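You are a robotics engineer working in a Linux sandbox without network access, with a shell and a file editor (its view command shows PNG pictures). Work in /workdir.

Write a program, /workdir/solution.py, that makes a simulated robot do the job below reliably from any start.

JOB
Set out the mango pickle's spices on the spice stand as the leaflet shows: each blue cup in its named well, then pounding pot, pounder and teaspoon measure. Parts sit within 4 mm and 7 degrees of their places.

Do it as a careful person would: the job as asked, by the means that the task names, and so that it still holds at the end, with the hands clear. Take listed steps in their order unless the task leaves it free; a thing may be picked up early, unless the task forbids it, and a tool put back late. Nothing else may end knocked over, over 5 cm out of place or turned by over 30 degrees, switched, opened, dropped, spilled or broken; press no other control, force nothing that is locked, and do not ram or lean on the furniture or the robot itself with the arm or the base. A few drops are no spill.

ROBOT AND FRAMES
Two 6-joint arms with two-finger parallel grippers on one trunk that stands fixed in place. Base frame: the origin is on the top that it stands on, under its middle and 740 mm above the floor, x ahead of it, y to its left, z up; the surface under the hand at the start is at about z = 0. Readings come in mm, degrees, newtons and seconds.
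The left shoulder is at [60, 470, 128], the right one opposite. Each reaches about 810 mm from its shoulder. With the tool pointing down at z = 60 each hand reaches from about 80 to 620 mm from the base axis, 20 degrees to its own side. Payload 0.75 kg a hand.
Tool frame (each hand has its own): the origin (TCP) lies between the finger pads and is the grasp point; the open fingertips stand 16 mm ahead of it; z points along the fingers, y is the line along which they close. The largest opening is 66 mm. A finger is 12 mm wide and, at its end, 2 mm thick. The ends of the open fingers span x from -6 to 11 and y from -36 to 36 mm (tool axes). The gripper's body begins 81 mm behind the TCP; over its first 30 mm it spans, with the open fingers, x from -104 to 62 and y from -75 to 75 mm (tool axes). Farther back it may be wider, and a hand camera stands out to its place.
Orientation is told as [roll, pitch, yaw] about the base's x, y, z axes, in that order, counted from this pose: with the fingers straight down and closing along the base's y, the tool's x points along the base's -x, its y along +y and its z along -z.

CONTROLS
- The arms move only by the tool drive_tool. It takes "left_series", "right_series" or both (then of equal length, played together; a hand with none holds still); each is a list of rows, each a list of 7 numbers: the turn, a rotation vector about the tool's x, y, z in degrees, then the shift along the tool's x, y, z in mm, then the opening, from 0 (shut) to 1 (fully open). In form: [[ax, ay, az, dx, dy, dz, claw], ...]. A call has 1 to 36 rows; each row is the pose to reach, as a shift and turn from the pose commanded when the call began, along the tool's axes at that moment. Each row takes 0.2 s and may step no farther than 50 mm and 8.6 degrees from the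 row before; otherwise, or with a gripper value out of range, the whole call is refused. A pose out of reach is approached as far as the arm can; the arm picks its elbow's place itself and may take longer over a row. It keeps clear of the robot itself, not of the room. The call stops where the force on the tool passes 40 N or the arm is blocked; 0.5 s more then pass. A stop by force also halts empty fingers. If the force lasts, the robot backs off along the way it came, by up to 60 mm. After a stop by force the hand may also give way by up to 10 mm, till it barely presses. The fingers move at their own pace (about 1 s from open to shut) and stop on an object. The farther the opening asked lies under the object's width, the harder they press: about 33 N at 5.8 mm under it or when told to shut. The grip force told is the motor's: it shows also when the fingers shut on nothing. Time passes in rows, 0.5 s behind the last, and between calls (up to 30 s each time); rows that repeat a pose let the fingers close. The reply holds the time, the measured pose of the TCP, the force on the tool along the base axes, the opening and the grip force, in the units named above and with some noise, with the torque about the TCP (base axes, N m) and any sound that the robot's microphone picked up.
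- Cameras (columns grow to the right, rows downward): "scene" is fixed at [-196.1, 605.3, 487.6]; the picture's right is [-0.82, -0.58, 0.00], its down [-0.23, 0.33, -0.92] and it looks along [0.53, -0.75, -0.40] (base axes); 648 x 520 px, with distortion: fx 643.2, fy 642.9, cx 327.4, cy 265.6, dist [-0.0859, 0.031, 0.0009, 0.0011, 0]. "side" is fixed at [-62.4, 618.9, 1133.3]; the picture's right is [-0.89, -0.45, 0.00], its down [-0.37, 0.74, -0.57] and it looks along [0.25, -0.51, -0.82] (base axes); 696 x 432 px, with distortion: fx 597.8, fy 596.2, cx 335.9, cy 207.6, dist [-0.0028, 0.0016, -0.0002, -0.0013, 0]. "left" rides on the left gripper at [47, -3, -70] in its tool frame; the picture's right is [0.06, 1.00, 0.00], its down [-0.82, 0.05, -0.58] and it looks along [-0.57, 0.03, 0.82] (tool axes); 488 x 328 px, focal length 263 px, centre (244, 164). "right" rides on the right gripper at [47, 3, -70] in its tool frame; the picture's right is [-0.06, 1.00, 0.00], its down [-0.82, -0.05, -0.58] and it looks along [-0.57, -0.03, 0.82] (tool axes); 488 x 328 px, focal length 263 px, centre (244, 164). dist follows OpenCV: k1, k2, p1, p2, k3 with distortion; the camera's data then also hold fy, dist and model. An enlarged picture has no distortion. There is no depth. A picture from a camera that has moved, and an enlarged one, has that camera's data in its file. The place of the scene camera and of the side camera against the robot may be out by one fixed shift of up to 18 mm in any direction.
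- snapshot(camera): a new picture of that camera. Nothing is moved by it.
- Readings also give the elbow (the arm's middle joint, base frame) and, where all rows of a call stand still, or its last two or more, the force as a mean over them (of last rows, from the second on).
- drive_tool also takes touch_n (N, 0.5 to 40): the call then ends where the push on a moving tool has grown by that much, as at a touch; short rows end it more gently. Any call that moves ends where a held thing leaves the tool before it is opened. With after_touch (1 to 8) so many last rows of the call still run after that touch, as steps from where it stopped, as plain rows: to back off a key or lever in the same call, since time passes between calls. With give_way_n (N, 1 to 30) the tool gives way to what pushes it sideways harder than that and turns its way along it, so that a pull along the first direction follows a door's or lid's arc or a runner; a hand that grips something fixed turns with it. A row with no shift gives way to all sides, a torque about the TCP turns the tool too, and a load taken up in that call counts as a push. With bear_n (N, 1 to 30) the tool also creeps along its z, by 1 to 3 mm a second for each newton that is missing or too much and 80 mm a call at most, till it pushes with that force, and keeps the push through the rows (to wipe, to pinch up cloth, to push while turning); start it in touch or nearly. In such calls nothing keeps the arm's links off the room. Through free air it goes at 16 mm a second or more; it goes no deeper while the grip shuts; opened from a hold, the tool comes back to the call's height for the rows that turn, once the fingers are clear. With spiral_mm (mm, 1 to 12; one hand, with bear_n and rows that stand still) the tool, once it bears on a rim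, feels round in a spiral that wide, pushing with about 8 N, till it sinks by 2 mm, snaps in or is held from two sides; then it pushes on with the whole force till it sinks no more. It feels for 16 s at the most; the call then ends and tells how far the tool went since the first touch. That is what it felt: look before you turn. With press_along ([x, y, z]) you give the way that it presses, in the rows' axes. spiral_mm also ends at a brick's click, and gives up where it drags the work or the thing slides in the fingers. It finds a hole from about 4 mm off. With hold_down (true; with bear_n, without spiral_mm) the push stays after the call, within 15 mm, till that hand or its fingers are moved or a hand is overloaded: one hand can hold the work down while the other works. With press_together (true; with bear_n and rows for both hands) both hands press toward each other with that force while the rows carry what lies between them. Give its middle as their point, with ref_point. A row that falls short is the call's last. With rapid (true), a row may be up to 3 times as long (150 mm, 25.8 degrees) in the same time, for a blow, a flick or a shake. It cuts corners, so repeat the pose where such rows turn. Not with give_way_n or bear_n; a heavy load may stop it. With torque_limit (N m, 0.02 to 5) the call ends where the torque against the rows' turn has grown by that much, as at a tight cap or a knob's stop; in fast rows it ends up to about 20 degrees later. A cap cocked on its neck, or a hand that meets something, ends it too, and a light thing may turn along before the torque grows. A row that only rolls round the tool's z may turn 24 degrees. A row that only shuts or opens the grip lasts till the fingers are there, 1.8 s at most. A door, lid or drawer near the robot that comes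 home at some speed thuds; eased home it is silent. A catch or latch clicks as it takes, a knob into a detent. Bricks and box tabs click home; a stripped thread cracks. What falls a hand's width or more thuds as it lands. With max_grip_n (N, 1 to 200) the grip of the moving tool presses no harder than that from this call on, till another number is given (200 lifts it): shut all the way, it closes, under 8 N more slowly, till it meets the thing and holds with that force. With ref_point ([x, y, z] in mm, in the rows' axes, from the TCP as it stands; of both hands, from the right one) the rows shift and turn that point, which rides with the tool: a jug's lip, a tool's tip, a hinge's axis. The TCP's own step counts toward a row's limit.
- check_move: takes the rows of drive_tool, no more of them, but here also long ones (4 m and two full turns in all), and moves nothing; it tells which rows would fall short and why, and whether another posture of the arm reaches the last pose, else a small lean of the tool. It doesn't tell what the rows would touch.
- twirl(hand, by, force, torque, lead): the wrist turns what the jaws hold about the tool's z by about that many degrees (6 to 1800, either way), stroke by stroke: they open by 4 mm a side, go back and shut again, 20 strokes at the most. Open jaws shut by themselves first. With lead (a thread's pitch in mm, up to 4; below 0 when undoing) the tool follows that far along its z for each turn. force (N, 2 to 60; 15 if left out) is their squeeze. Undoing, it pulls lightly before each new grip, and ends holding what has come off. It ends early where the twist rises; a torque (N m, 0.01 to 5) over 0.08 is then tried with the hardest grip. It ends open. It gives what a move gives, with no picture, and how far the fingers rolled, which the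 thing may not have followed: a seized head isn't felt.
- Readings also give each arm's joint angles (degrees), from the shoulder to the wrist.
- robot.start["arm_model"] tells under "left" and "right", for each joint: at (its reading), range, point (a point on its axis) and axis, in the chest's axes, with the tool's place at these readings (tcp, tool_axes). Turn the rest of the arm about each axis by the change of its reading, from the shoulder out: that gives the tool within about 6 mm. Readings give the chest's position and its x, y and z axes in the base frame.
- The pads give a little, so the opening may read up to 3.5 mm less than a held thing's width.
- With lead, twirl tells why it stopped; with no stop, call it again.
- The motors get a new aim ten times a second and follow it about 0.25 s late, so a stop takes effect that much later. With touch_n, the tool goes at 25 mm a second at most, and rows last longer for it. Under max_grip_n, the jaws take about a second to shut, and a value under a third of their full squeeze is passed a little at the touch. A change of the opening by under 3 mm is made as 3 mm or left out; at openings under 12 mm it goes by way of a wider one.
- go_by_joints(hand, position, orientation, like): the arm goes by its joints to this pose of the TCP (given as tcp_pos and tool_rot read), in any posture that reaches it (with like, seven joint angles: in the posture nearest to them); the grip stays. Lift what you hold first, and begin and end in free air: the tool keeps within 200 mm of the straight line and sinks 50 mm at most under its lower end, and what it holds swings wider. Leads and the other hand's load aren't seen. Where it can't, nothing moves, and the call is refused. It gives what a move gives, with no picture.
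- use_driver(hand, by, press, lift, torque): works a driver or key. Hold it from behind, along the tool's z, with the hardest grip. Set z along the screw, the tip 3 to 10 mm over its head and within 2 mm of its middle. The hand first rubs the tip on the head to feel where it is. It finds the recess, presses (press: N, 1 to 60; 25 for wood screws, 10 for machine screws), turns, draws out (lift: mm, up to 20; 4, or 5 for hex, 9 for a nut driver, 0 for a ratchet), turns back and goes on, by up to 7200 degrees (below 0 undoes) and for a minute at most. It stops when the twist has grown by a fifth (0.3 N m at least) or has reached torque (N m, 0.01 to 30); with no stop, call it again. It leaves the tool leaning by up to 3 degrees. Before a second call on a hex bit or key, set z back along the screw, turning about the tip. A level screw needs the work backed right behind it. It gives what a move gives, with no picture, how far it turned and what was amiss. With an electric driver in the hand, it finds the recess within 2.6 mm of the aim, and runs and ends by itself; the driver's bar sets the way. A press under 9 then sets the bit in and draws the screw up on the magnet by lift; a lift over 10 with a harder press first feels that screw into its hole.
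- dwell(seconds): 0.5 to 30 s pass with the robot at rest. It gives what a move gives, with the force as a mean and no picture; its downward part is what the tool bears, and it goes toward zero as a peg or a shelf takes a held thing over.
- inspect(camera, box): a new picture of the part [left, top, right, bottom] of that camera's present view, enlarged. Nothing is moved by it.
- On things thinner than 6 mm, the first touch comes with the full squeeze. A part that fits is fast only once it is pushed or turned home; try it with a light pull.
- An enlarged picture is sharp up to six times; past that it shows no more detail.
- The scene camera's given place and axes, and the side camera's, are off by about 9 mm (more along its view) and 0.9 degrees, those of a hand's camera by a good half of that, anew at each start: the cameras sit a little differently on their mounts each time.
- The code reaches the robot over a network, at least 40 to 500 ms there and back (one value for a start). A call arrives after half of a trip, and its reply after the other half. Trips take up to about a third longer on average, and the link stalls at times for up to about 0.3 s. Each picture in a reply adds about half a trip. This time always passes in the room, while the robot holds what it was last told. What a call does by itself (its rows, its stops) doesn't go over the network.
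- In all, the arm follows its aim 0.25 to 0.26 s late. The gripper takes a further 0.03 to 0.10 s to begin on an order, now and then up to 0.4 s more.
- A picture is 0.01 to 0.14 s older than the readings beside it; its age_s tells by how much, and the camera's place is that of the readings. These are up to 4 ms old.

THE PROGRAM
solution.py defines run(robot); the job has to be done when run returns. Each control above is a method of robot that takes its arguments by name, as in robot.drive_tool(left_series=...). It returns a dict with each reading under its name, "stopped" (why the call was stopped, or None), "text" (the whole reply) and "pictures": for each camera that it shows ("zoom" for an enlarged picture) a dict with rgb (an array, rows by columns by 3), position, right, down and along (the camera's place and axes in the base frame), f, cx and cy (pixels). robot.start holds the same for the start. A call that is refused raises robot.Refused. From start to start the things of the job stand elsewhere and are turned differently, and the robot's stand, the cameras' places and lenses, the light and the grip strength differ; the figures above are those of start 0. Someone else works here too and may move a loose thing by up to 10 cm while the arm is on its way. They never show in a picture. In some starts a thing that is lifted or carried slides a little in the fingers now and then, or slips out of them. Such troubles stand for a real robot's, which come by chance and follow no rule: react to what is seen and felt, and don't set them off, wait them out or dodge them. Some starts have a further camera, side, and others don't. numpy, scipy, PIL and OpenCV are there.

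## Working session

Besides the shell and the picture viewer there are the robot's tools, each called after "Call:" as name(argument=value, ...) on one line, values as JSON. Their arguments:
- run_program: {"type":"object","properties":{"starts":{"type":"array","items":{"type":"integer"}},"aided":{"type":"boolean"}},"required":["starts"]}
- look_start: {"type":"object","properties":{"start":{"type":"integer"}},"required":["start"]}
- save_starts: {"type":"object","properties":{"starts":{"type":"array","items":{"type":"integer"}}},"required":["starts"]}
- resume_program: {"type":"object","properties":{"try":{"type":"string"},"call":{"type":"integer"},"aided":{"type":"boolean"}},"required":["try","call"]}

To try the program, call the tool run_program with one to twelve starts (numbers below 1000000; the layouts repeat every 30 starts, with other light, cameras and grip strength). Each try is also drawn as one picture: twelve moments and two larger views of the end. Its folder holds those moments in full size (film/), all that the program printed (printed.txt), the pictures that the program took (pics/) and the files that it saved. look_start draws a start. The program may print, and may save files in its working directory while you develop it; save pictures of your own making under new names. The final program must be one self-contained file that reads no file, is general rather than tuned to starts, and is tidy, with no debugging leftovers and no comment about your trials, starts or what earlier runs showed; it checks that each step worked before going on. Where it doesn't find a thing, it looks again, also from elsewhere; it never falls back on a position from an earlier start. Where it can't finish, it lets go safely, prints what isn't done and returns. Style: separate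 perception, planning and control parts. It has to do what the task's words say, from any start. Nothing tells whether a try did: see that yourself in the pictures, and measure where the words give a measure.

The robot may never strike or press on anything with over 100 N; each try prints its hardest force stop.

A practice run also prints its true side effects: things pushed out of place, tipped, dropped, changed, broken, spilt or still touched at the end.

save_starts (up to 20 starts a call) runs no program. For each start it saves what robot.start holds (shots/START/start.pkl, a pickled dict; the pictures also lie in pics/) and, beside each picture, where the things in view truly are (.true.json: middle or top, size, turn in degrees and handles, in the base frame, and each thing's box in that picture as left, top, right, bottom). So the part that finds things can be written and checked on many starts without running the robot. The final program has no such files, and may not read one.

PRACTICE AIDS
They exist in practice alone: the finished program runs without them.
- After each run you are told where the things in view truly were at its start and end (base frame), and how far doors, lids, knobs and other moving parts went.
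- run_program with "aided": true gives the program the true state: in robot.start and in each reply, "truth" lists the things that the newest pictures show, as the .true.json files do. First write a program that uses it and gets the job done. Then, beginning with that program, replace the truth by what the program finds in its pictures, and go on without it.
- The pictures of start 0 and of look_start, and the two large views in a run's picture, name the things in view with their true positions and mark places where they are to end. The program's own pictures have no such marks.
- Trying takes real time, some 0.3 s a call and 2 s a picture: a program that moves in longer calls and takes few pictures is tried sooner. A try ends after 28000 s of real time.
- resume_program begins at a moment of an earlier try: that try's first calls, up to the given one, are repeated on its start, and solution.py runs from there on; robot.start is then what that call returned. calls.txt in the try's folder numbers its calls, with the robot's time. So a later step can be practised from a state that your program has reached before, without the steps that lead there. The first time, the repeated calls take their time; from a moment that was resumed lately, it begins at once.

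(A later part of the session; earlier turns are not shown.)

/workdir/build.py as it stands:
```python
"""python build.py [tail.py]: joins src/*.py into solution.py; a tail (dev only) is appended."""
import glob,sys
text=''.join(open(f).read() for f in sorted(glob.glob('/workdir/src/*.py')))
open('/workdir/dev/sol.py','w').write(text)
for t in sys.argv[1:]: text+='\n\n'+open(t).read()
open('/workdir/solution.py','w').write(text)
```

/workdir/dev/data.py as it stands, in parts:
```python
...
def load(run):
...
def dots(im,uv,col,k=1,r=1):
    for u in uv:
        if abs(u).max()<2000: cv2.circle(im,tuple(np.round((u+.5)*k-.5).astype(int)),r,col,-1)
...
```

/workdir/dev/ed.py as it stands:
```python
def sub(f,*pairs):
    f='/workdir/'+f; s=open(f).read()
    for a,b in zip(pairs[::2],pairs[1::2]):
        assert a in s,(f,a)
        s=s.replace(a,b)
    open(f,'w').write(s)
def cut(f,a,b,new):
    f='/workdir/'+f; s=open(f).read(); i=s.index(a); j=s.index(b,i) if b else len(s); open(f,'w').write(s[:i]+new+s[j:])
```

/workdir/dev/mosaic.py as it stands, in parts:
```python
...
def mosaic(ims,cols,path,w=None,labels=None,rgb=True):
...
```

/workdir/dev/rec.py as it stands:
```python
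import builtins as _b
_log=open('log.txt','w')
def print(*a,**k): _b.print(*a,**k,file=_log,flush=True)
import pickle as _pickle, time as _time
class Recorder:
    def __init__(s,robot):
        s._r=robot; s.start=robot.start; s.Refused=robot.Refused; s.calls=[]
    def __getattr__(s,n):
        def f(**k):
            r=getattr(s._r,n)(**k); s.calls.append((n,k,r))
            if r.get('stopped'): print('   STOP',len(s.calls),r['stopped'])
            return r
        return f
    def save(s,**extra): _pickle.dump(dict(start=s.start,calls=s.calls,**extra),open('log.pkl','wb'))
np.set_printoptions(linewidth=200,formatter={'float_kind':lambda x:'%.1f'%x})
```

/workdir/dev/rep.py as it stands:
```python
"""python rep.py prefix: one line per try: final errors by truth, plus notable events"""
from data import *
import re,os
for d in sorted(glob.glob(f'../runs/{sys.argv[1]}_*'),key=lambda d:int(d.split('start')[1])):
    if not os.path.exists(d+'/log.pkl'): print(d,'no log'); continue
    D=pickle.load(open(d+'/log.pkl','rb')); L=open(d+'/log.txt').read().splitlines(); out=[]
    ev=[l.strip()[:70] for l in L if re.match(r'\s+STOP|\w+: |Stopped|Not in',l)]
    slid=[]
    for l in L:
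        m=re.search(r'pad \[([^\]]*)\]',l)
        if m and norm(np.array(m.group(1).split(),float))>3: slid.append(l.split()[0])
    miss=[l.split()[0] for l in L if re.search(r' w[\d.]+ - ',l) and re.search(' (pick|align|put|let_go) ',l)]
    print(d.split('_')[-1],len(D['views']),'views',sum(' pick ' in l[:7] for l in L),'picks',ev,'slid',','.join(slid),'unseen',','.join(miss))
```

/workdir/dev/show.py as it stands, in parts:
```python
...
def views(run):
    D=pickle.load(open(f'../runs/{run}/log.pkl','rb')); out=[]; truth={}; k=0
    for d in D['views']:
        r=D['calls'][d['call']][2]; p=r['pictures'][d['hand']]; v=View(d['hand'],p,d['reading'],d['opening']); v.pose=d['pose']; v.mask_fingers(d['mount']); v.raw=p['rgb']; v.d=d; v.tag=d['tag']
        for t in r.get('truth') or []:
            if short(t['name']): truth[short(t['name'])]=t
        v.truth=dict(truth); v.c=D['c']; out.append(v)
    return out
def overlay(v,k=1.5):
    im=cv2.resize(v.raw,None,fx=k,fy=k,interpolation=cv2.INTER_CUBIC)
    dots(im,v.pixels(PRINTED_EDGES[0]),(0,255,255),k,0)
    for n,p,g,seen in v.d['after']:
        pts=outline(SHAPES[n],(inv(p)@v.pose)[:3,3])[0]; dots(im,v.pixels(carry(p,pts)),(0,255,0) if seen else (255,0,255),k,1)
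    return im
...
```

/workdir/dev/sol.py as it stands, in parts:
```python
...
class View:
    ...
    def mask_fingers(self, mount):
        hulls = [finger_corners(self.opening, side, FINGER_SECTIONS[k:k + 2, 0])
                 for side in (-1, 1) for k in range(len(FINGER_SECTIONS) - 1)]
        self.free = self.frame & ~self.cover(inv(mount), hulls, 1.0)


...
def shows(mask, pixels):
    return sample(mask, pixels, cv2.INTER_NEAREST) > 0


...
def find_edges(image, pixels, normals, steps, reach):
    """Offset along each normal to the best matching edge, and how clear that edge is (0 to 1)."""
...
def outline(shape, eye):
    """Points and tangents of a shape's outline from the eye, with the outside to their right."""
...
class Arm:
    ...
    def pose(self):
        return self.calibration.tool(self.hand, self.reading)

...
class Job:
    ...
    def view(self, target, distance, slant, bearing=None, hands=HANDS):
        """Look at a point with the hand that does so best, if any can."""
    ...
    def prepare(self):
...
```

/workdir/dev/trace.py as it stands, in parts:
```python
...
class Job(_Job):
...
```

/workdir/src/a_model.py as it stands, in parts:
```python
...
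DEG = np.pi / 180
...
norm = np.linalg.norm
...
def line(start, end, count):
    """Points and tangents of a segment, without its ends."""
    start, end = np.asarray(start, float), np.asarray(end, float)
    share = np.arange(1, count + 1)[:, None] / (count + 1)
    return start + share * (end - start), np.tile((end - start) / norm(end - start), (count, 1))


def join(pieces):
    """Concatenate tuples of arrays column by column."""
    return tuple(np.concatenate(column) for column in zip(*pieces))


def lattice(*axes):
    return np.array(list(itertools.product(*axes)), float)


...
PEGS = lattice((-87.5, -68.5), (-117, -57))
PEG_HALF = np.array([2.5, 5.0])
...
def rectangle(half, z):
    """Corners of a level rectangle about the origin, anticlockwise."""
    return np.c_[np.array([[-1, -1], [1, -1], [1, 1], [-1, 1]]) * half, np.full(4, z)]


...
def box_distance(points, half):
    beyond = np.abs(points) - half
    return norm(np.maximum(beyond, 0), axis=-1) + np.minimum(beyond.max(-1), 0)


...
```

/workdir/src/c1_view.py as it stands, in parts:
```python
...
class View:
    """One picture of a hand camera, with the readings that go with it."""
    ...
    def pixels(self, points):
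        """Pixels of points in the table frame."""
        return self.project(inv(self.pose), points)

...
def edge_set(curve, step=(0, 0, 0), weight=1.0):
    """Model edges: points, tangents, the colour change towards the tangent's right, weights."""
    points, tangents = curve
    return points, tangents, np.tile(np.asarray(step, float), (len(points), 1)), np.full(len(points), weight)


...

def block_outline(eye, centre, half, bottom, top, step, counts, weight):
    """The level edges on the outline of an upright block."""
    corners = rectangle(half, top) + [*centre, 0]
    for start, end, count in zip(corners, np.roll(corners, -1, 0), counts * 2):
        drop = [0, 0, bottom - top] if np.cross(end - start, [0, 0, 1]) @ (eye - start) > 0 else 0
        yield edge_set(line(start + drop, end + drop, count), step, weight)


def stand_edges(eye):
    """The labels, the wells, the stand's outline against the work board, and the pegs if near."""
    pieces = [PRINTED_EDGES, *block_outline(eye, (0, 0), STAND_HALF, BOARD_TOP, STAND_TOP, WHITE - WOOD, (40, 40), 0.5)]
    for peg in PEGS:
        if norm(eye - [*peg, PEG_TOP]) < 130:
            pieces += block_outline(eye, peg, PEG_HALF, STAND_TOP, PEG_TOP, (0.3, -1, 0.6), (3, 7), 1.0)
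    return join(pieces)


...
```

Call:
run_program(starts=[0,8,25,27,1,17], aided=true)

```text
start 0: the program ran to its end; ended at 759 s after 475 calls; force stops 0; side effects: none; picture: runs/015_start0/film.png
truly, at the start (base frame, mm): turmeric cup middle [303.0, -247.0, 26.0], turned 90.0 degrees; chilli cup middle [335.0, -359.0, 26.0], turned -101.0 degrees; hing cup middle [272.0, 235.0, 26.0], turned -101.0 degrees; mustard cup middle [378.0, 138.0, 26.0], turned -19.0 degrees; salt cup middle [275.0, 119.0, 26.0], turned -153.0 degrees; brass pounding pot middle [237.0, -355.0, 33.0], turned -33.0 degrees; brass pounder middle [370.0, 218.0, 61.0], turned -90.0 degrees; teaspoon measure middle [426.0, -311.0, 16.0], turned -90.0 degrees; spice stand middle [330.0, -67.0, 29.0], turned -90.0 degrees; spice work board middle [330.0, -67.0, 14.0], turned -90.0 degrees; spice stand leaflet middle [579.0, -35.0, 133.0], turned -93.0 degrees
truly, at the end (base frame, mm): turmeric cup middle [308.0, 30.0, 48.0], turned -90.0 degrees; chilli cup middle [370.0, -2.0, 48.0], turned -91.0 degrees; hing cup middle [393.0, -66.0, 48.0], turned -91.0 degrees; mustard cup middle [370.0, -131.0, 48.0], turned -89.0 degrees; salt cup middle [309.0, -161.0, 48.0], turned -89.0 degrees; brass pounding pot middle [299.0, -66.0, 55.0], turned -33.0 degrees; brass pounder middle [252.0, 11.0, 71.0], turned -90.0 degrees; teaspoon measure middle [251.0, -130.0, 54.0], turned -90.0 degrees; spice stand middle [330.0, -67.0, 29.0], turned -90.0 degrees; spice work board middle [330.0, -67.0, 14.0], turned -90.0 degrees
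pictures 123 calls 475

start 8: the program ran to its end; ended at 814 s after 451 calls; force stops 0; side effects: none; picture: runs/015_start8/film.png
truly, at the start (base frame, mm): turmeric cup middle [120.0, -204.0, 26.0], turned -33.0 degrees; chilli cup middle [146.0, -314.0, 26.0], turned 5.0 degrees; hing cup middle [338.0, 281.0, 26.0], turned -75.0 degrees; mustard cup middle [287.0, 198.0, 26.0], turned 84.0 degrees; salt cup middle [209.0, 182.0, 26.0], turned -112.0 degrees; brass pounding pot middle [210.0, -233.0, 33.0], turned -9.0 degrees; brass pounder middle [270.0, 268.0, 61.0], turned -90.0 degrees; teaspoon measure middle [292.0, -316.0, 16.0], turned -17.0 degrees; spice stand leaflet middle [495.0, 37.0, 133.0], turned -89.0 degrees
truly, at the end (base frame, mm): turmeric cup middle [208.0, 78.0, 48.0], turned -92.0 degrees; chilli cup middle [269.0, 48.0, 48.0], turned -89.0 degrees; hing cup middle [294.0, -17.0, 48.0], turned -89.0 degrees; mustard cup middle [270.0, -80.0, 48.0], turned -91.0 degrees; salt cup middle [207.0, -113.0, 48.0], turned -89.0 degrees; brass pounding pot middle [198.0, -17.0, 55.0], turned -9.0 degrees; brass pounder middle [152.0, 61.0, 71.0], turned -90.0 degrees; teaspoon measure middle [152.0, -82.0, 48.0], turned -90.0 degrees
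pictures 121 calls 451

start 25: the program ran to its end; ended at 744 s after 425 calls; force stops 0; side effects: none; picture: runs/015_start25/film.png
truly, at the start (base frame, mm): turmeric cup middle [91.0, -230.0, 26.0], turned -45.0 degrees; chilli cup middle [234.0, -300.0, 26.0], turned 27.0 degrees; hing cup middle [108.0, 268.0, 26.0], turned -92.0 degrees; mustard cup middle [291.0, 239.0, 26.0], turned 92.0 degrees; salt cup middle [77.0, 159.0, 26.0], turned -169.0 degrees; brass pounding pot middle [258.0, -217.0, 33.0], turned -21.0 degrees; brass pounder middle [220.0, 268.0, 61.0], turned -90.0 degrees; teaspoon measure middle [74.0, -314.0, 16.0], turned -11.0 degrees
truly, at the end (base frame, mm): turmeric cup middle [158.0, 79.0, 48.0], turned -92.0 degrees; chilli cup middle [219.0, 48.0, 48.0], turned -90.0 degrees; hing cup middle [245.0, -16.0, 48.0], turned -90.0 degrees; mustard cup middle [219.0, -81.0, 48.0], turned -90.0 degrees; salt cup middle [157.0, -111.0, 48.0], turned -91.0 degrees; brass pounding pot middle [148.0, -16.0, 55.0], turned -25.0 degrees; brass pounder middle [102.0, 62.0, 71.0], turned -90.0 degrees; teaspoon measure middle [102.0, -82.0, 48.0], turned -90.0 degrees
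pictures 117 calls 425

start 27: the program ran to its end; ended at 745 s after 443 calls; force stops 0; side effects: none; picture: runs/015_start27/film.png
truly, at the start (base frame, mm): turmeric cup middle [233.0, -261.0, 26.0], turned -68.0 degrees; chilli cup middle [295.0, -361.0, 26.0], turned 169.0 degrees; hing cup middle [258.0, 218.0, 26.0], turned -92.0 degrees; mustard cup middle [372.0, 150.0, 26.0], turned -97.0 degrees; salt cup middle [294.0, 132.0, 26.0], turned 74.0 degrees; brass pounding pot middle [422.0, -274.0, 33.0], turned 126.0 degrees; brass pounder middle [370.0, 218.0, 61.0], turned -90.0 degrees; teaspoon measure middle [425.0, -361.0, 16.0], turned -4.0 degrees; spice stand middle [330.0, -67.0, 29.0], turned -90.0 degrees; spice work board middle [330.0, -67.0, 14.0], turned -90.0 degrees; spice stand leaflet middle [580.0, -92.0, 133.0], turned -92.0 degrees
truly, at the end (base frame, mm): turmeric cup middle [308.0, 28.0, 48.0], turned -91.0 degrees; chilli cup middle [370.0, -2.0, 48.0], turned -89.0 degrees; hing cup middle [395.0, -67.0, 48.0], turned -91.0 degrees; mustard cup middle [370.0, -130.0, 48.0], turned -89.0 degrees; salt cup middle [309.0, -162.0, 48.0], turned -90.0 degrees; brass pounding pot middle [299.0, -66.0, 55.0], turned 128.0 degrees; brass pounder middle [252.0, 12.0, 71.0], turned -90.0 degrees; teaspoon measure middle [252.0, -133.0, 48.0], turned -90.0 degrees; steel tray middle [210.0, 705.0, 11.0], turned -90.0 degrees; spice stand middle [330.0, -67.0, 29.0], turned -90.0 degrees; spice work board middle [330.0, -67.0, 14.0], turned -90.0 degrees; spice stand leaflet middle [580.0, -92.0, 133.0], turned -92.0 degrees
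pictures 117 calls 443

start 1: the program ran to its end; ended at 749 s after 436 calls; force stops 0; side effects: none; picture: runs/015_start1/film.png
truly, at the start (base frame, mm): turmeric cup middle [258.0, -272.0, 26.0], turned -110.0 degrees; chilli cup middle [335.0, -359.0, 26.0], turned -101.0 degrees; hing cup middle [284.0, 212.0, 26.0], turned 5.0 degrees; mustard cup middle [366.0, 140.0, 26.0], turned -95.0 degrees; salt cup middle [229.0, 119.0, 26.0], turned -158.0 degrees; brass pounding pot middle [388.0, -273.0, 33.0], turned 140.0 degrees; brass pounder middle [370.0, 218.0, 61.0], turned -90.0 degrees; teaspoon measure middle [445.0, -366.0, 16.0], turned 169.0 degrees; spice stand middle [330.0, -67.0, 29.0], turned -90.0 degrees; spice work board middle [330.0, -67.0, 14.0], turned -90.0 degrees; spice stand leaflet middle [592.0, -9.0, 133.0], turned -95.0 degrees
truly, at the end (base frame, mm): turmeric cup middle [308.0, 29.0, 48.0], turned -90.0 degrees; chilli cup middle [369.0, -3.0, 48.0], turned -91.0 degrees; hing cup middle [394.0, -66.0, 48.0], turned -90.0 degrees; mustard cup middle [370.0, -131.0, 48.0], turned -88.0 degrees; salt cup middle [309.0, -162.0, 48.0], turned -89.0 degrees; brass pounding pot middle [298.0, -67.0, 55.0], turned 140.0 degrees; brass pounder middle [252.0, 11.0, 71.0], turned -90.0 degrees; teaspoon measure middle [252.0, -132.0, 48.0], turned -90.0 degrees; spice stand middle [330.0, -67.0, 29.0], turned -90.0 degrees; spice work board middle [330.0, -67.0, 14.0], turned -90.0 degrees
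pictures 126 calls 436

start 17: the program ran to its end; ended at 741 s after 411 calls; force stops 0; side effects: none; picture: runs/015_start17/film.png
truly, at the start (base frame, mm): turmeric cup middle [219.0, -267.0, 26.0], turned 120.0 degrees; chilli cup middle [224.0, -355.0, 26.0], turned 86.0 degrees; hing cup middle [253.0, 234.0, 26.0], turned -56.0 degrees; mustard cup middle [342.0, 133.0, 26.0], turned -83.0 degrees; salt cup middle [237.0, 131.0, 26.0], turned 109.0 degrees; brass pounding pot middle [315.0, -308.0, 33.0], turned -68.0 degrees; brass pounder middle [370.0, 218.0, 61.0], turned -90.0 degrees; teaspoon measure middle [449.0, -360.0, 16.0], turned -157.0 degrees; spice stand middle [330.0, -67.0, 29.0], turned -90.0 degrees; spice work board middle [330.0, -67.0, 14.0], turned -90.0 degrees; spice stand leaflet middle [586.0, -40.0, 133.0], turned -92.0 degrees
truly, at the end (base frame, mm): turmeric cup middle [309.0, 29.0, 48.0], turned -89.0 degrees; chilli cup middle [368.0, -3.0, 48.0], turned -89.0 degrees; hing cup middle [395.0, -66.0, 48.0], turned -91.0 degrees; mustard cup middle [369.0, -131.0, 48.0], turned -89.0 degrees; salt cup middle [309.0, -162.0, 48.0], turned -90.0 degrees; brass pounding pot middle [298.0, -67.0, 55.0], turned -68.0 degrees; brass pounder middle [252.0, 11.0, 71.0], turned -90.0 degrees; teaspoon measure middle [253.0, -132.0, 48.0], turned -90.0 degrees; steel tray middle [210.0, 705.0, 11.0], turned -90.0 degrees; spice stand middle [330.0, -67.0, 29.0], turned -90.0 degrees; spice work board middle [330.0, -67.0, 14.0], turned -90.0 degrees
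pictures 103 calls 411
```

```bash
cd /workdir/dev && python rep.py 015; sed -n '/== spoon/,$p' ../runs/015_start0/log.txt | cut -c1-200 | head -50; sed -n '/== spoon/,$p' ../runs/015_start8/log.txt | cut -c1-200 | head -20
```

```text
start0 123 views 11 picks ['turmeric: it is no longer where it was', 'spoon: it does not go down into its place', 'spoon: no hand can take it to its place', 'spoon: no hand can take it to its place', 'spoon: no hand can take it to its place', 'spoon: no hand can take it to its place', 'spoon: no hand can take it to its place', 'spoon: no hand can take it to its place', 'spoon: no hand can take it to its place', 'Stopped: the spoon could not be brought to its place.', 'Not in place: spoon.'] slid 89,99,100,101,102,103,104,105,106,107 unseen 
start1 126 views 13 picks ['spoon: it does not go down into its place', 'spoon: no hand can take it to its place', 'spoon: no hand can take it to its place', 'spoon: it does not go down into its place'] slid 96,97,98,99,108,109,110,111,112,113,114 unseen 
start8 121 views 13 picks ['STOP 90 stopped in row 6 (right hand): the held thing left the tool; t', 'chilli: the right arm stopped: stopped in row 6 (right hand): the held', 'STOP 144 stopped in row 7 (left hand): the held thing left the tool; t', 'hing: the left arm stopped: stopped in row 7 (left hand): the held thi', 'Not in place: salt.'] slid  unseen 
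start17 103 views 12 picks ['pounder: it is not where it was'] slid 14,15,16,44 unseen 
start25 117 views 11 picks [] slid  unseen 
start27 117 views 11 picks [] slid 105,106 unseen 
== spoon
 pick right spoon tool [90.5 0.0 0.0]
 94 c370 r pick       reg 7/1.00 n8 w35.6 S [96.4 -243.9 9.5] yaw 89.8 lean 0.0 | err [0.4 0.1 1.5] z 8.0 yaw 90 tilt 0
 95 c376 r pick       reg 6/1.00 n8 w35.6 S [96.3 -243.1 7.8] yaw 89.7 lean 0.0 | err [0.3 0.9 -0.2] z 8.0 yaw 90 tilt 0
 held 11.5 24.2
 put [-78.0 -66.5 40.0] tool [90.0 0.0 0.0]
 96 c382 r align      reg 16/0.61 n8 w11.5 S [-78.8 -65.8 64.7] yaw 89.4 lean 0.7 pad [0.6 0.1 -2.5] | err [0.3 0.2 0.7] z 64.0 yaw 90 tilt 0
 97 c388 r align      reg 17/0.63 n8 w11.5 S [-78.5 -65.3 55.1] yaw 90.4 lean 0.3 pad [0.6 0.1 -2.6] | err [-0.5 0.7 0.1] z 54.0 yaw 91 tilt 1
 98 c394 r align      reg 16/0.48 n8 w11.5 S [-78.3 -66.8 54.6] yaw 90.0 lean 0.2 pad [0.6 0.1 -2.8] | err [-0.3 1.2 0.6] z 53.0 yaw 90 tilt 1
 99 c396 r put        reg 22/0.47 n8 w11.5 S [-77.3 -67.3 46.2] yaw 90.0 lean 6.0 pad [0.5 0.2 -4.1] | err [-0.5 0.5 0.2] z 40.0 yaw 90 tilt 6
100 c398 r align      reg 26/0.58 n8 w11.5 S [-78.5 -66.4 56.7] yaw 90.2 lean 1.5 pad [0.4 0.2 -4.4] | err [-0.7 0.7 -0.3] z 56.0 yaw 90 tilt 1
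101 c404 r align      reg 17/0.82 n8 w11.5 S [-77.3 -66.1 55.1] yaw 89.8 lean 0.2 pad [0.4 0.2 -4.4] | err [-0.4 0.9 0.1] z 54.0 yaw 90 tilt 1
102 c406 r align      reg 20/0.78 n8 w11.5 S [-77.9 -66.1 54.8] yaw 90.2 lean 0.4 pad [0.4 0.2 -4.3] | err [-0.9 0.9 -0.2] z 54.0 yaw 90 tilt 1
103 c408 r put        reg 27/0.48 n8 w11.5 S [-77.2 -66.4 45.6] yaw 90.0 lean 6.0 pad [-0.3 0.3 -5.5] | err [-0.3 0.4 -0.5] z 40.0 yaw 90 tilt 6
104 c410 r align      reg 18/0.78 n8 w11.5 S [-76.8 -70.8 59.5] yaw 90.4 lean 0.7 pad [2.3 0.2 -7.5] | err [-0.8 -2.7 1.5] z 58.0 yaw 90 tilt 0
105 c416 r align      reg 22/0.59 n8 w11.3 S [-78.1 -63.9 53.2] yaw 89.5 lean 0.8 pad [-0.4 0.3 -5.7] | err [-0.0 0.2 0.2] z 53.0 yaw 90 tilt 1
106 c420 r align      reg 25/0.56 n8 w11.3 S [-77.9 -66.7 55.3] yaw 90.1 lean 0.1 pad [-0.4 0.2 -5.7] | err [-0.9 0.3 0.3] z 54.0 yaw 90 tilt 1
107 c422 r put        reg 28/0.35 n8 w11.3 S [-77.3 -65.3 43.5] yaw 90.0 lean 0.1 pad [-0.4 0.3 -6.0] | err [-0.3 0.8 0.5] z 42.0 yaw 90 tilt 1
spoon: it does not go down into its place
108 c427 r let_go     reg 22/0.67 n8 w22.3 S [-75.6 -61.6 46.2] yaw 89.6 lean 31.1 | err [-0.8 1.3 -0.9] z 39.0 yaw 90 tilt 31
spoon: no hand can take it to its place
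109 c434 r locate     reg 64/0.85 n8 w66.0 S [-75.6 -63.5 46.2] yaw 89.6 lean 31.2 | err [-0.7 -0.6 -0.9] z 39.0 yaw 90 tilt 31
110 c436 r locate     reg 66/0.83 n8 w66.0 S [-75.6 -63.3 45.9] yaw 89.6 lean 31.0 | err [-0.8 -0.4 -1.2] z 39.0 yaw 90 tilt 31
spoon: no hand can take it to its place
111 c440 r locate     reg 66/0.81 n8 w66.0 S [-75.6 -63.1 45.9] yaw 89.7 lean 31.0 | err [-0.7 -0.2 -1.3] z 39.0 yaw 90 tilt 31
112 c442 r locate     reg 61/0.81 n8 w66.0 S [-75.6 -63.3 45.9] yaw 89.6 lean 30.9 | err [-0.7 -0.4 -1.2] z 39.0 yaw 90 tilt 31
spoon: no hand can take it to its place
113 c446 r locate     reg 64/0.83 n8 w66.0 S [-75.6 -63.2 46.0] yaw 89.6 lean 30.9 | err [-0.7 -0.3 -1.2] z 39.0 yaw 90 tilt 31
114 c448 r locate     reg 63/0.83 n8 w66.0 S [-75.7 -63.2 45.8] yaw 89.6 lean 31.0 | err [-0.8 -0.3 -1.3] z 39.0 yaw 90 tilt 31
spoon: no hand can take it to its place
115 c452 r locate     reg 66/0.82 n8 w66.0 S [-75.5 -61.2 44.0] yaw 89.7 lean 31.2 | err [-0.6 1.7 -3.1] z 39.0 yaw 90 tilt 31
116 c454 r locate     reg 61/0.86 n8 w66.0 S [-75.6 -63.3 45.9] yaw 89.6 lean 31.0 | err [-0.7 -0.4 -1.2] z 39.0 yaw 90 tilt 31
spoon: no hand can take it to its place
117 c458 r locate     reg 59/0.81 n8 w66.0 S [-75.6 -63.3 46.0] yaw 89.5 lean 30.6 | err [-0.7 -0.3 -1.1] z 39.0 yaw 90 tilt 31
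118 c460 r locate     reg 62/0.82 n8 w66.0 S [-75.6 -63.2 46.1] yaw 89.6 lean 30.7 | err [-0.7 -0.2 -1.1] z 39.0 yaw 90 tilt 31
spoon: no hand can take it to its place
119 c464 r locate     reg 58/0.86 n8 w66.0 S [-75.6 -63.5 45.9] yaw 89.5 lean 30.3 | err [-0.6 -0.4 -1.2] z 39.0 yaw 90 tilt 31
120 c466 r locate     reg 61/0.80 n8 w66.0 S [-75.6 -63.5 46.5] yaw 89.5 lean 30.3 | err [-0.7 -0.5 -0.6] z 39.0 yaw 90 tilt 31
spoon: no hand can take it to its place
121 c470 r locate     reg 67/0.83 n8 w66.0 S [-75.6 -63.3 46.2] yaw 89.6 lean 30.7 | err [-0.7 -0.3 -0.9] z 39.0 yaw 90 tilt 31
122 c472 r locate     reg 64/0.80 n8 w66.0 S [-75.5 -61.4 44.2] yaw 89.7 lean 31.1 | err [-0.6 1.5 -2.9] z 39.0 yaw 90 tilt 31
Stopped: the spoon could not be brought to its place.
Not in place: spoon.
== spoon
 pick right spoon tool [163.2 0.0 0.0]
110 c411 r pick       reg 0/0.00 n8 w36.4 S [61.1 -297.9 9.2] yaw 163.0 lean 0.0 | err [-0.9 1.1 1.2] z 8.0 yaw 163 tilt 0
111 c417 r pick       reg 0/0.00 n8 w36.4 S [61.5 -298.7 10.4] yaw 162.9 lean 0.0 | err [-0.5 0.3 2.4] z 8.0 yaw 163 tilt 0
 held 11.5 23.8
 put [-78.0 -66.5 40.0] tool [90.0 0.0 0.0]
112 c424 r align      reg 34/0.68 n8 w11.5 S [-75.6 -66.9 63.0] yaw 90.3 lean 0.6 pad [-1.0 0.2 1.7] | err [-0.6 -1.9 -0.0] z 62.0 yaw 90 tilt 1
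113 c430 r align      reg 30/0.77 n8 w11.5 S [-76.4 -68.5 54.4] yaw 90.0 lean 0.6 pad [-1.0 0.1 1.7] | err [-0.5 -2.4 0.4] z 53.0 yaw 90 tilt 1
114 c436 r align      reg 24/0.75 n8 w11.5 S [-78.2 -66.3 54.4] yaw 90.0 lean 0.2 pad [-1.1 0.1 2.2] | err [-0.2 -2.3 -0.6] z 54.0 yaw 90 tilt 1
115 c438 r put        reg 40/0.54 n8 w11.5 S [-77.9 -67.5 41.0] yaw 90.0 lean 0.4 pad [-1.2 0.1 2.3] | err [0.0 -2.5 1.0] z 40.0 yaw 90 tilt 0
116 c441 r let_go     reg 45/0.82 n8 w22.4 S [-78.1 -67.7 41.6] yaw 90.0 lean 0.0 | err [-0.1 -2.7 1.6] z 40.0 yaw 90 tilt 0
117 c444 r do         reg 134/0.99 n8 w65.8 - [-78.1 -67.7 41.6] yaw 90.0 lean 0.0 | err [-0.1 -2.7 1.6] z 40.0 yaw 90 tilt 0
== turmeric
== chilli
== hing
== mustard
118 c446 r locate     reg 94/0.95 n8 w65.8 S [40.0 -62.6 28.6] yaw -1.0 lean 0.0 lab 0.0 | err [0.0 0.4 -1.5] z 30.0 yaw -1 tilt 0
== salt
== pot
== pounder
```

```bash
cd /workdir/dev && sed -i 's/dots(im,v.pixels(PRINTED_EDGES\[0\]),(0,255,255),k,0)/dots(im,v.pixels(stand_edges(v.pose[:3,3])[0]),(0,255,255),k,1 if k>2 else 0)/' show.py && cat > s4.py <<'E'
from show import *
ims=[];lab=[]
for a in sys.argv[1:]:
    run,I=a.split(':'); V=views(run)
    for i in I.split(','):
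        im=overlay(V[int(i)],3); ims.append(im[:600,430:1030]); lab.append(f'{run} {i}')
mosaic(ims,3,'../view/a.jpg',600,lab)
E
python s4.py 015_start0:97,98,99,103,107 015_start8:115
```

```text
(no output)
```

View /workdir/view/a.jpg

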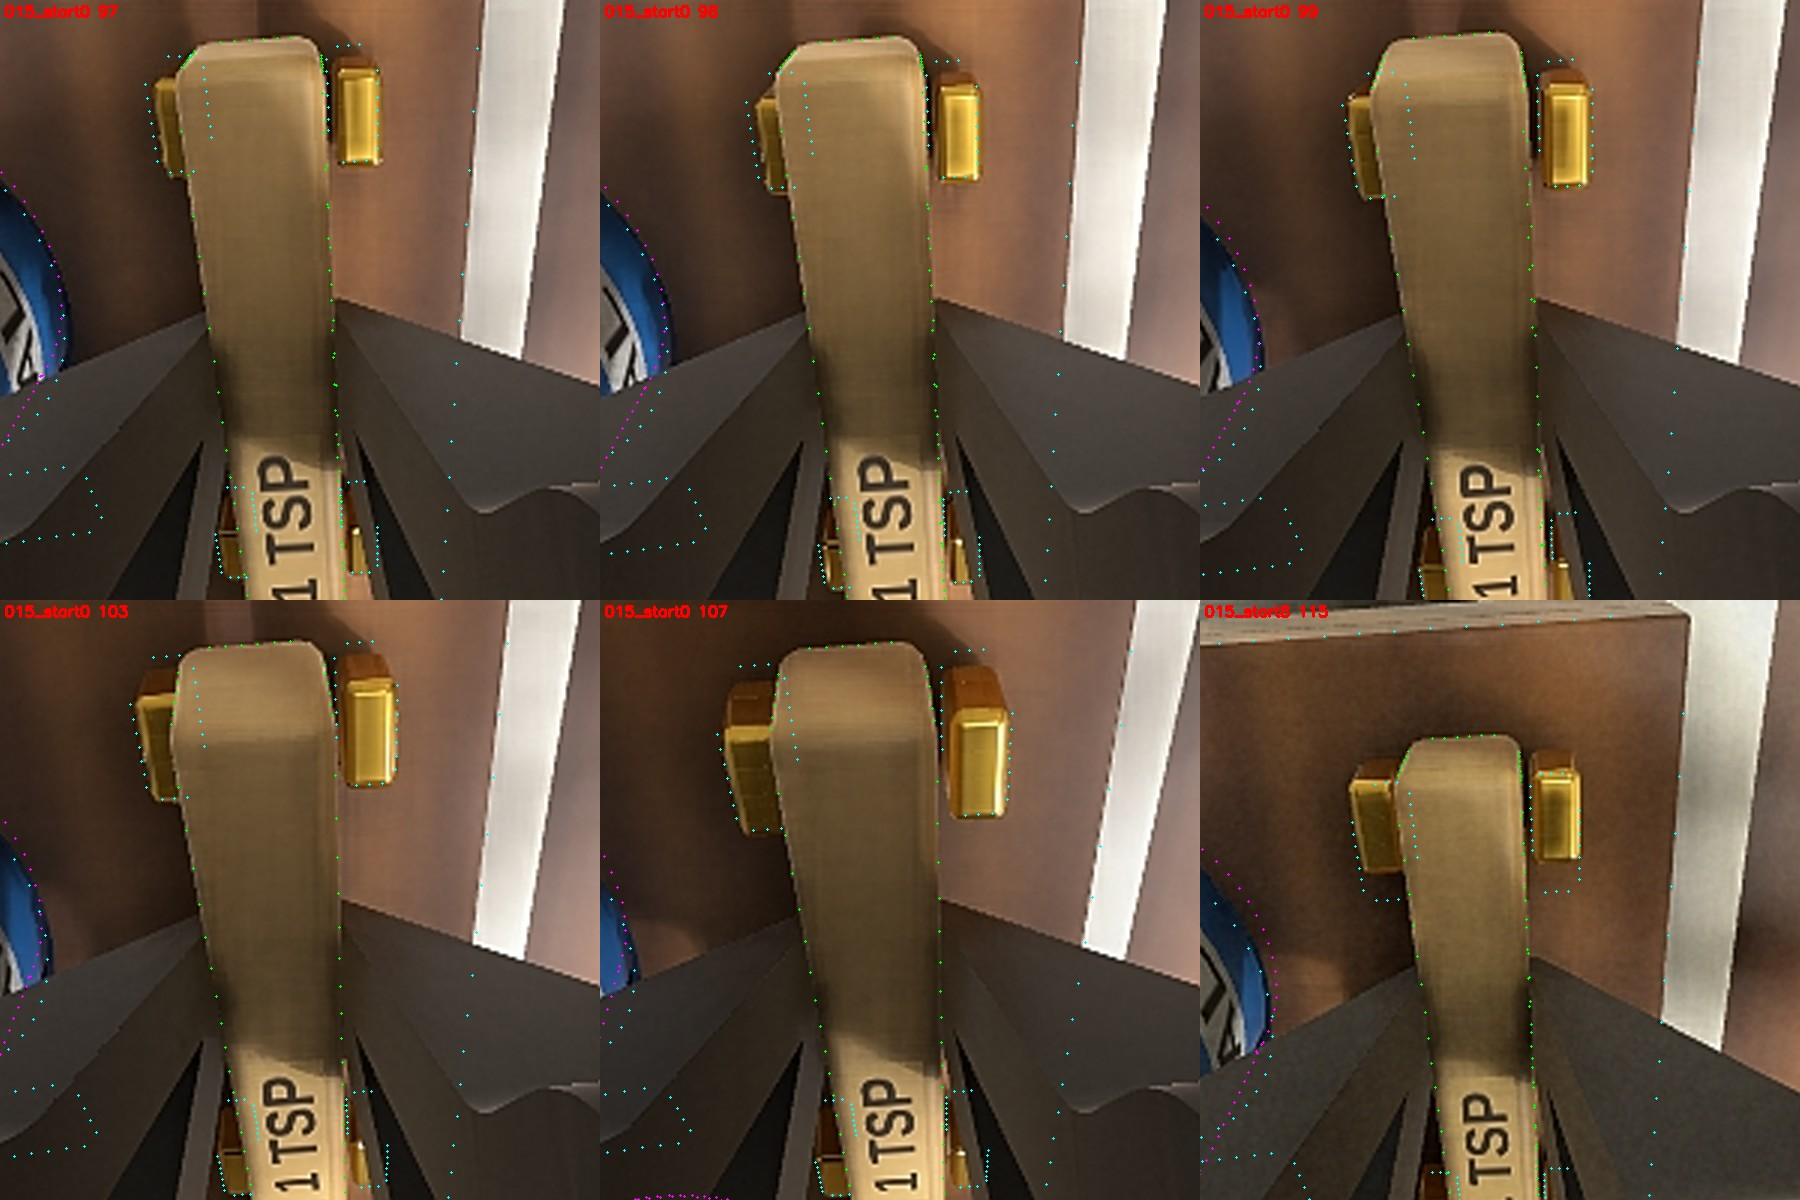

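```bash
cd /workdir && python - <<'E'
import sys; sys.path.insert(0,'dev')
from ed import *
cut('src/c1_view.py','def block_outline(','def stand_edges(','''def block_outline(eye, centre, half, bottom, top, step, counts, weight):
    """The level edges on the outline of an upright block, but for sides seen at a glancing angle."""
    corners = rectangle(half, top) + [*centre, 0]
    for start, end, count in zip(corners, np.roll(corners, -1, 0), counts * 2):
        facing = np.cross(end - start, [0, 0, 1]) @ (eye - start) / (norm(end - start) * (eye[2] - bottom))
        if not 0 < facing < 0.25:
            drop = [0, 0, bottom - top] if facing > 0 else 0
            yield edge_set(line(start + drop, end + drop, count), step, weight)


''')
E
cat > dev/pegs.py <<'E'
def run(robot):
    robot=Recorder(robot); job=Job(robot); Z=[]
    try:
        job.prepare()
        for d,sl,b in ((130,5,None),(130,20,-90),(130,35,180),(130,35,0),(130,40,-90),(130,35,-135),(130,35,-45),(160,10,180)):
            n=len(job.views); job.view((-78,-87,45),d,sl*DEG,b and b*DEG,['right'])
            if len(job.views)==n: continue
            v=job.views[-1]; p=robot.calls[-1][2]['pictures']['right']; w=View('right',p,v['reading'],66); w.pose=v['pose']
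            px=w.pixels(lattice((-94,-62),(-126,-48),(40,50))); lo=np.clip(px.min(0),0,None); hi=np.minimum(px.max(0),(487,327))
            z=robot.inspect(camera='right',box=[int(lo[0]),int(lo[1]),int(hi[0]),int(hi[1])])['pictures']['zoom']; Z.append((n,z))
    finally: robot.save(views=job.views,c=job.c,Z=Z)
E
python build.py dev/rec.py dev/trace.py dev/pegs.py
```

```text
(no output)
```

Call:
run_program(starts=[0], aided=true)

```text
start 0: the program ran to its end; ended at 107 s after 55 calls; force stops 0; side effects: none; picture: runs/016_start0/film.png
truly, at the start (base frame, mm): turmeric cup middle [303.0, -247.0, 26.0], turned 90.0 degrees; chilli cup middle [335.0, -359.0, 26.0], turned -101.0 degrees; hing cup middle [272.0, 235.0, 26.0], turned -101.0 degrees; mustard cup middle [378.0, 138.0, 26.0], turned -19.0 degrees; salt cup middle [275.0, 119.0, 26.0], turned -153.0 degrees; brass pounding pot middle [237.0, -355.0, 33.0], turned -33.0 degrees; brass pounder middle [370.0, 218.0, 61.0], turned -90.0 degrees; teaspoon measure middle [426.0, -311.0, 16.0], turned -90.0 degrees; spice stand middle [330.0, -67.0, 29.0], turned -90.0 degrees; spice work board middle [330.0, -67.0, 14.0], turned -90.0 degrees; spice stand leaflet middle [579.0, -35.0, 133.0], turned -93.0 degrees
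truly, at the end (base frame, mm): turmeric cup middle [303.0, -247.0, 26.0], turned 90.0 degrees; chilli cup middle [335.0, -359.0, 26.0], turned -101.0 degrees; hing cup middle [272.0, 235.0, 26.0], turned -101.0 degrees; mustard cup middle [378.0, 138.0, 26.0], turned -19.0 degrees; salt cup middle [275.0, 119.0, 26.0], turned -153.0 degrees; brass pounding pot middle [237.0, -355.0, 33.0], turned -33.0 degrees; brass pounder middle [370.0, 218.0, 61.0], turned -90.0 degrees; teaspoon measure middle [426.0, -311.0, 16.0], turned -90.0 degrees; spice stand middle [330.0, -67.0, 29.0], turned -90.0 degrees; spice work board middle [330.0, -67.0, 14.0], turned -90.0 degrees; spice stand leaflet middle [579.0, -35.0, 133.0], turned -93.0 degrees
```

```bash
cd /workdir/dev && cat > z5.py <<'E'
from show import *
run='016_start0'; V=views(run); D=pickle.load(open(f'../runs/{run}/log.pkl','rb')); ims=[]
for i,z in D['Z']:
    v=V[i]; w=View(v.hand,z,v.reading,66); w.pose=v.pose; im=z['rgb'].copy()
    for peg in PEGS:
        c=lattice((-1,1),(-1,1),(0,1))*[*PEG_HALF,10]+[*peg,40]
        for a,b in itertools.combinations(c,2):
            if np.count_nonzero(a!=b)==1: dots(im,w.pixels(line(a,b,7)[0]),(0,255,255),1,1)
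    print(im.shape,z['f'],v.pose[:3,3]); k=600/max(im.shape); c=np.zeros((600,600,3),np.uint8); im=cv2.resize(im,None,fx=k,fy=k,interpolation=cv2.INTER_AREA)[:600,:600]; c[:im.shape[0],:im.shape[1]]=im; ims.append(c)
mosaic(ims[:6],3,'../view/a.jpg',600)
E
python z5.py
```

```text
(328, 488, 3) 509.9 [-84.97 -68.04 170.57]
(328, 488, 3) 528.7 [ -78.17 -131.23  168.14]
(328, 488, 3) 935.9 [-173.41  -81.14  177.09]
(328, 488, 3) 935.9 [ 16.72 -93.77 177.07]
(328, 488, 3) 578.4 [ -79.56 -170.46  145.13]
(328, 488, 3) 762.6 [-141.93 -156.74  176.84]
(328, 488, 3) 724.2 [ -21.66 -162.28  177.89]
(328, 488, 3) 890.4 [-106.24  -83.25  201.33]
```

View /workdir/view/a.jpg

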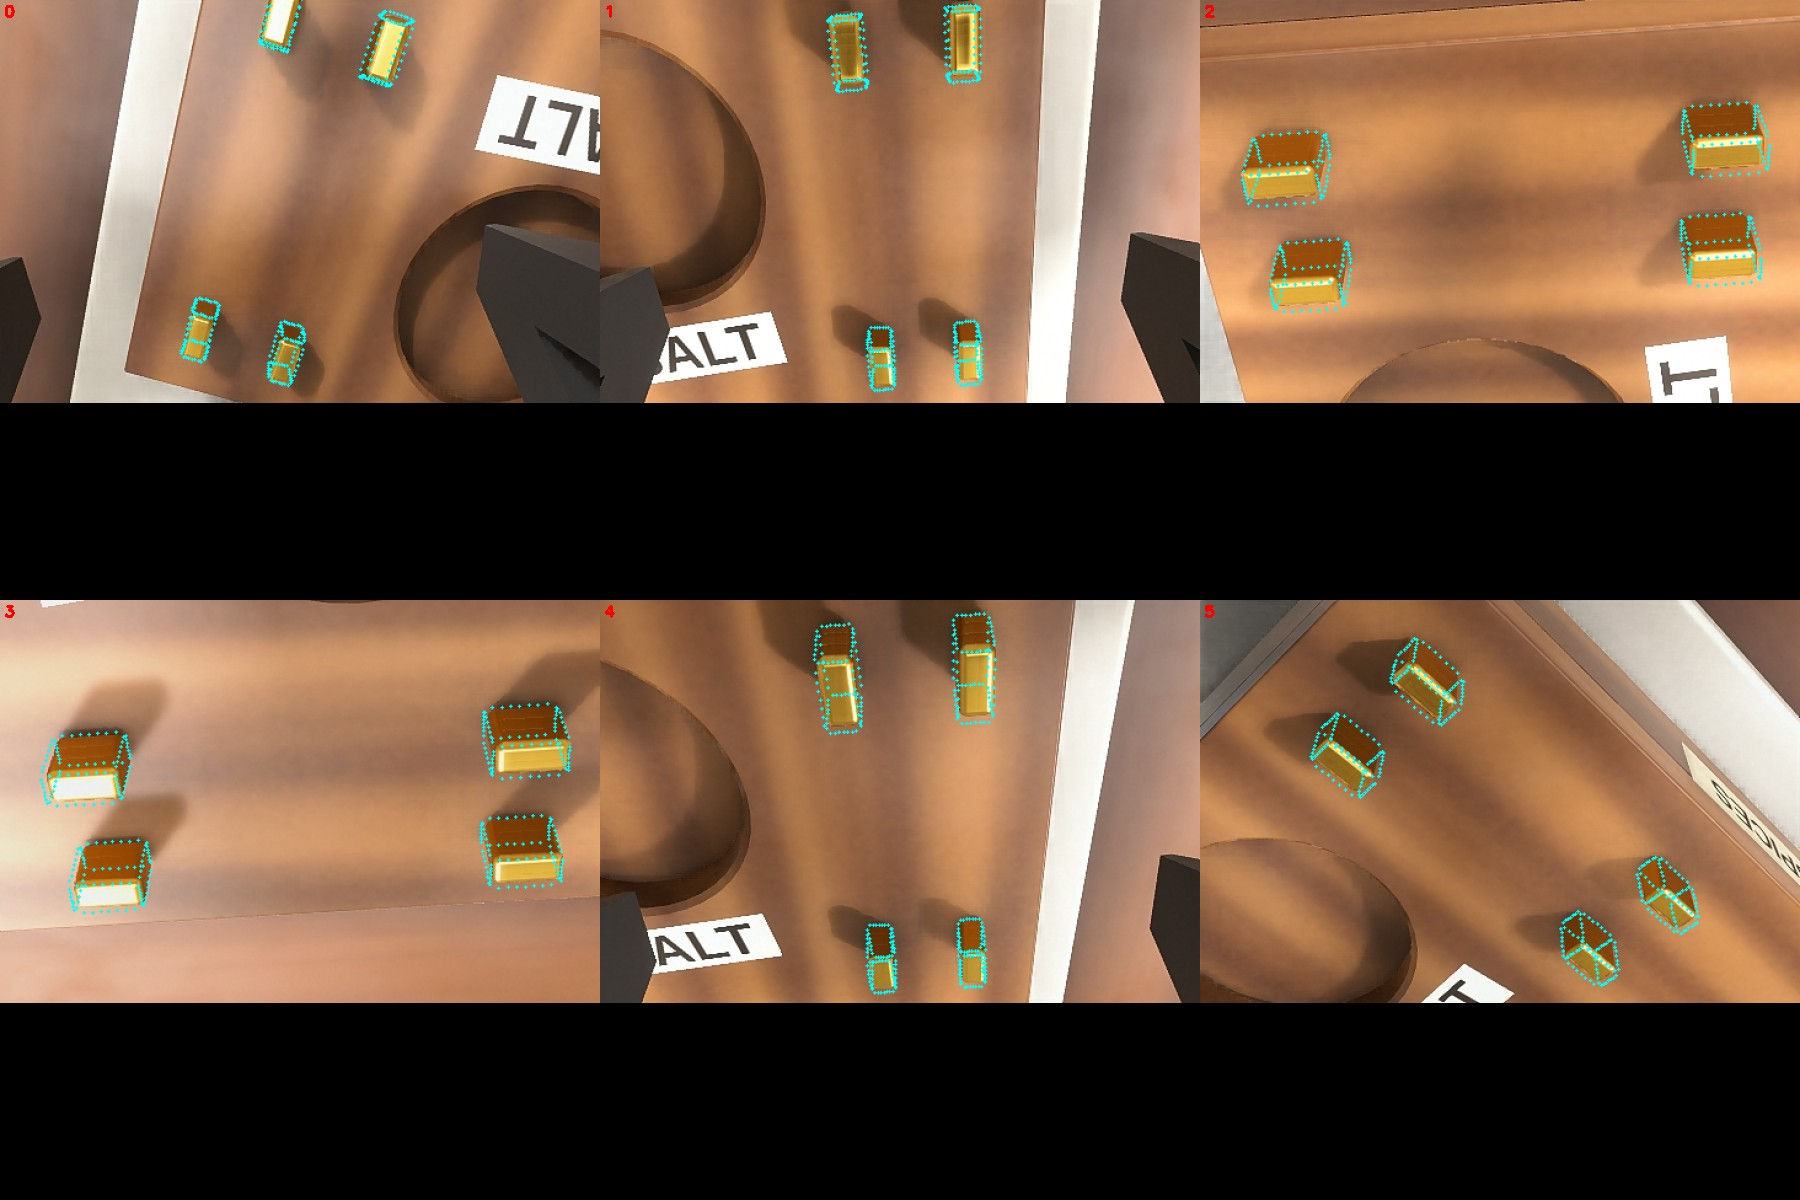

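```bash
cd /workdir/dev && cat > z6.py <<'E'
from show import *
run='016_start0'; V=views(run); D=pickle.load(open(f'../runs/{run}/log.pkl','rb')); W=[]
for i,z in D['Z']:
    v=V[i]; w=View(v.hand,z,v.reading,66); w.pose=v.pose; w.mask_fingers(v.d['mount']); w.raw=z['rgb']; W.append(w)
class Box:
    def __init__(s,c,h,r): s.c,s.h,s.r=np.array(c),np.array(h),r
    def distance(s,p): return box_distance(p-s.c,s.h-s.r)-s.r
    def creases(s,eye):
        P=[]; core=s.c+lattice(*[(-1,1)]*3)*(s.h-s.r)
        for a,b in itertools.combinations(core,2):
            if np.count_nonzero(a!=b)==1:
                x=np.cross(b-a,eye-a); x*=s.r/norm(x); P+=[line(a+k*x,b+k*x,max(3,int(norm(b-a)))) for k in(-1,1)]
        return join(P)
def score(p,draw=False):
    x0,hs,hx,hy,y1,y2,top,r=p; tot=[]; ims=[]
    for w in W:
        eye=w.pose[:3,3]; P,T=join([outline(Box((x0+s*hs,y,(top+40)/2),(hx,hy,(top-40)/2),r),eye) for s in(-1,1) for y in(y1,y2)])
        px=w.pixels(P); N=(w.pixels(P+.1*T)-px)[:,::-1]*[-1,1]; N/=norm(N,axis=1,keepdims=True); ok=shows(w.free,px); px,N=px[ok],N[ok]
        o,c=find_edges(w.rgb,px,N,np.tile((0,0,1.),(len(px),1)),4); sh=np.zeros(2)
        for _ in range(8):
            e=o-N@sh; k=c/(1+(e/.8)**2); sh=sh+np.linalg.solve(N.T@(k[:,None]*N)+3*np.eye(2),N.T@(k*e)-3*sh)
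        e=o-N@sh; tot.append(np.mean((c>0)*np.exp(-e**2/1.)))
        if draw: im=cv2.resize(w.raw,None,fx=1.25,fy=1.25); dots(im,px+sh,(0,255,255),1.25,0); ims.append(im); print(sh,end='')
    if draw: mosaic(ims[:6],3,'../view/a.jpg')
    return np.mean(tot)
p=np.array([-78,9.5,2.5,5,-117,-57,50,1.]); best=score(p)
for step in(.4,.2,.2,.1,.1,.05):
    for i in range(len(p)):
        for s in(1,-1):
            while True:
                q=p.copy(); q[i]+=s*step; c=score(q)
                if c>best+.0005: best,p=c,q
                else: break
    print(best,p)
score(p,True)
E
python z6.py
```

```text
0.621326694908652 [ -78.     9.5    2.5    5.  -117.   -57.    50.     1. ]
0.625656580372103 [ -78.2    9.5    2.5    5.  -117.   -57.    50.     1. ]
0.625656580372103 [ -78.2    9.5    2.5    5.  -117.   -57.    50.     1. ]
0.625656580372103 [ -78.2    9.5    2.5    5.  -117.   -57.    50.     1. ]
0.625656580372103 [ -78.2    9.5    2.5    5.  -117.   -57.    50.     1. ]
0.6358958606035692 [ -78.15    9.5     2.5     5.   -117.05  -57.05   50.      1.  ]
[-0.24  1.19][ 0.05 -1.56][-1.85 -1.92][ 1.53 -1.9 ][ 0.14 -1.31][-1.04 -1.53][ 1.08 -2.49][-1.16  1.82]
```

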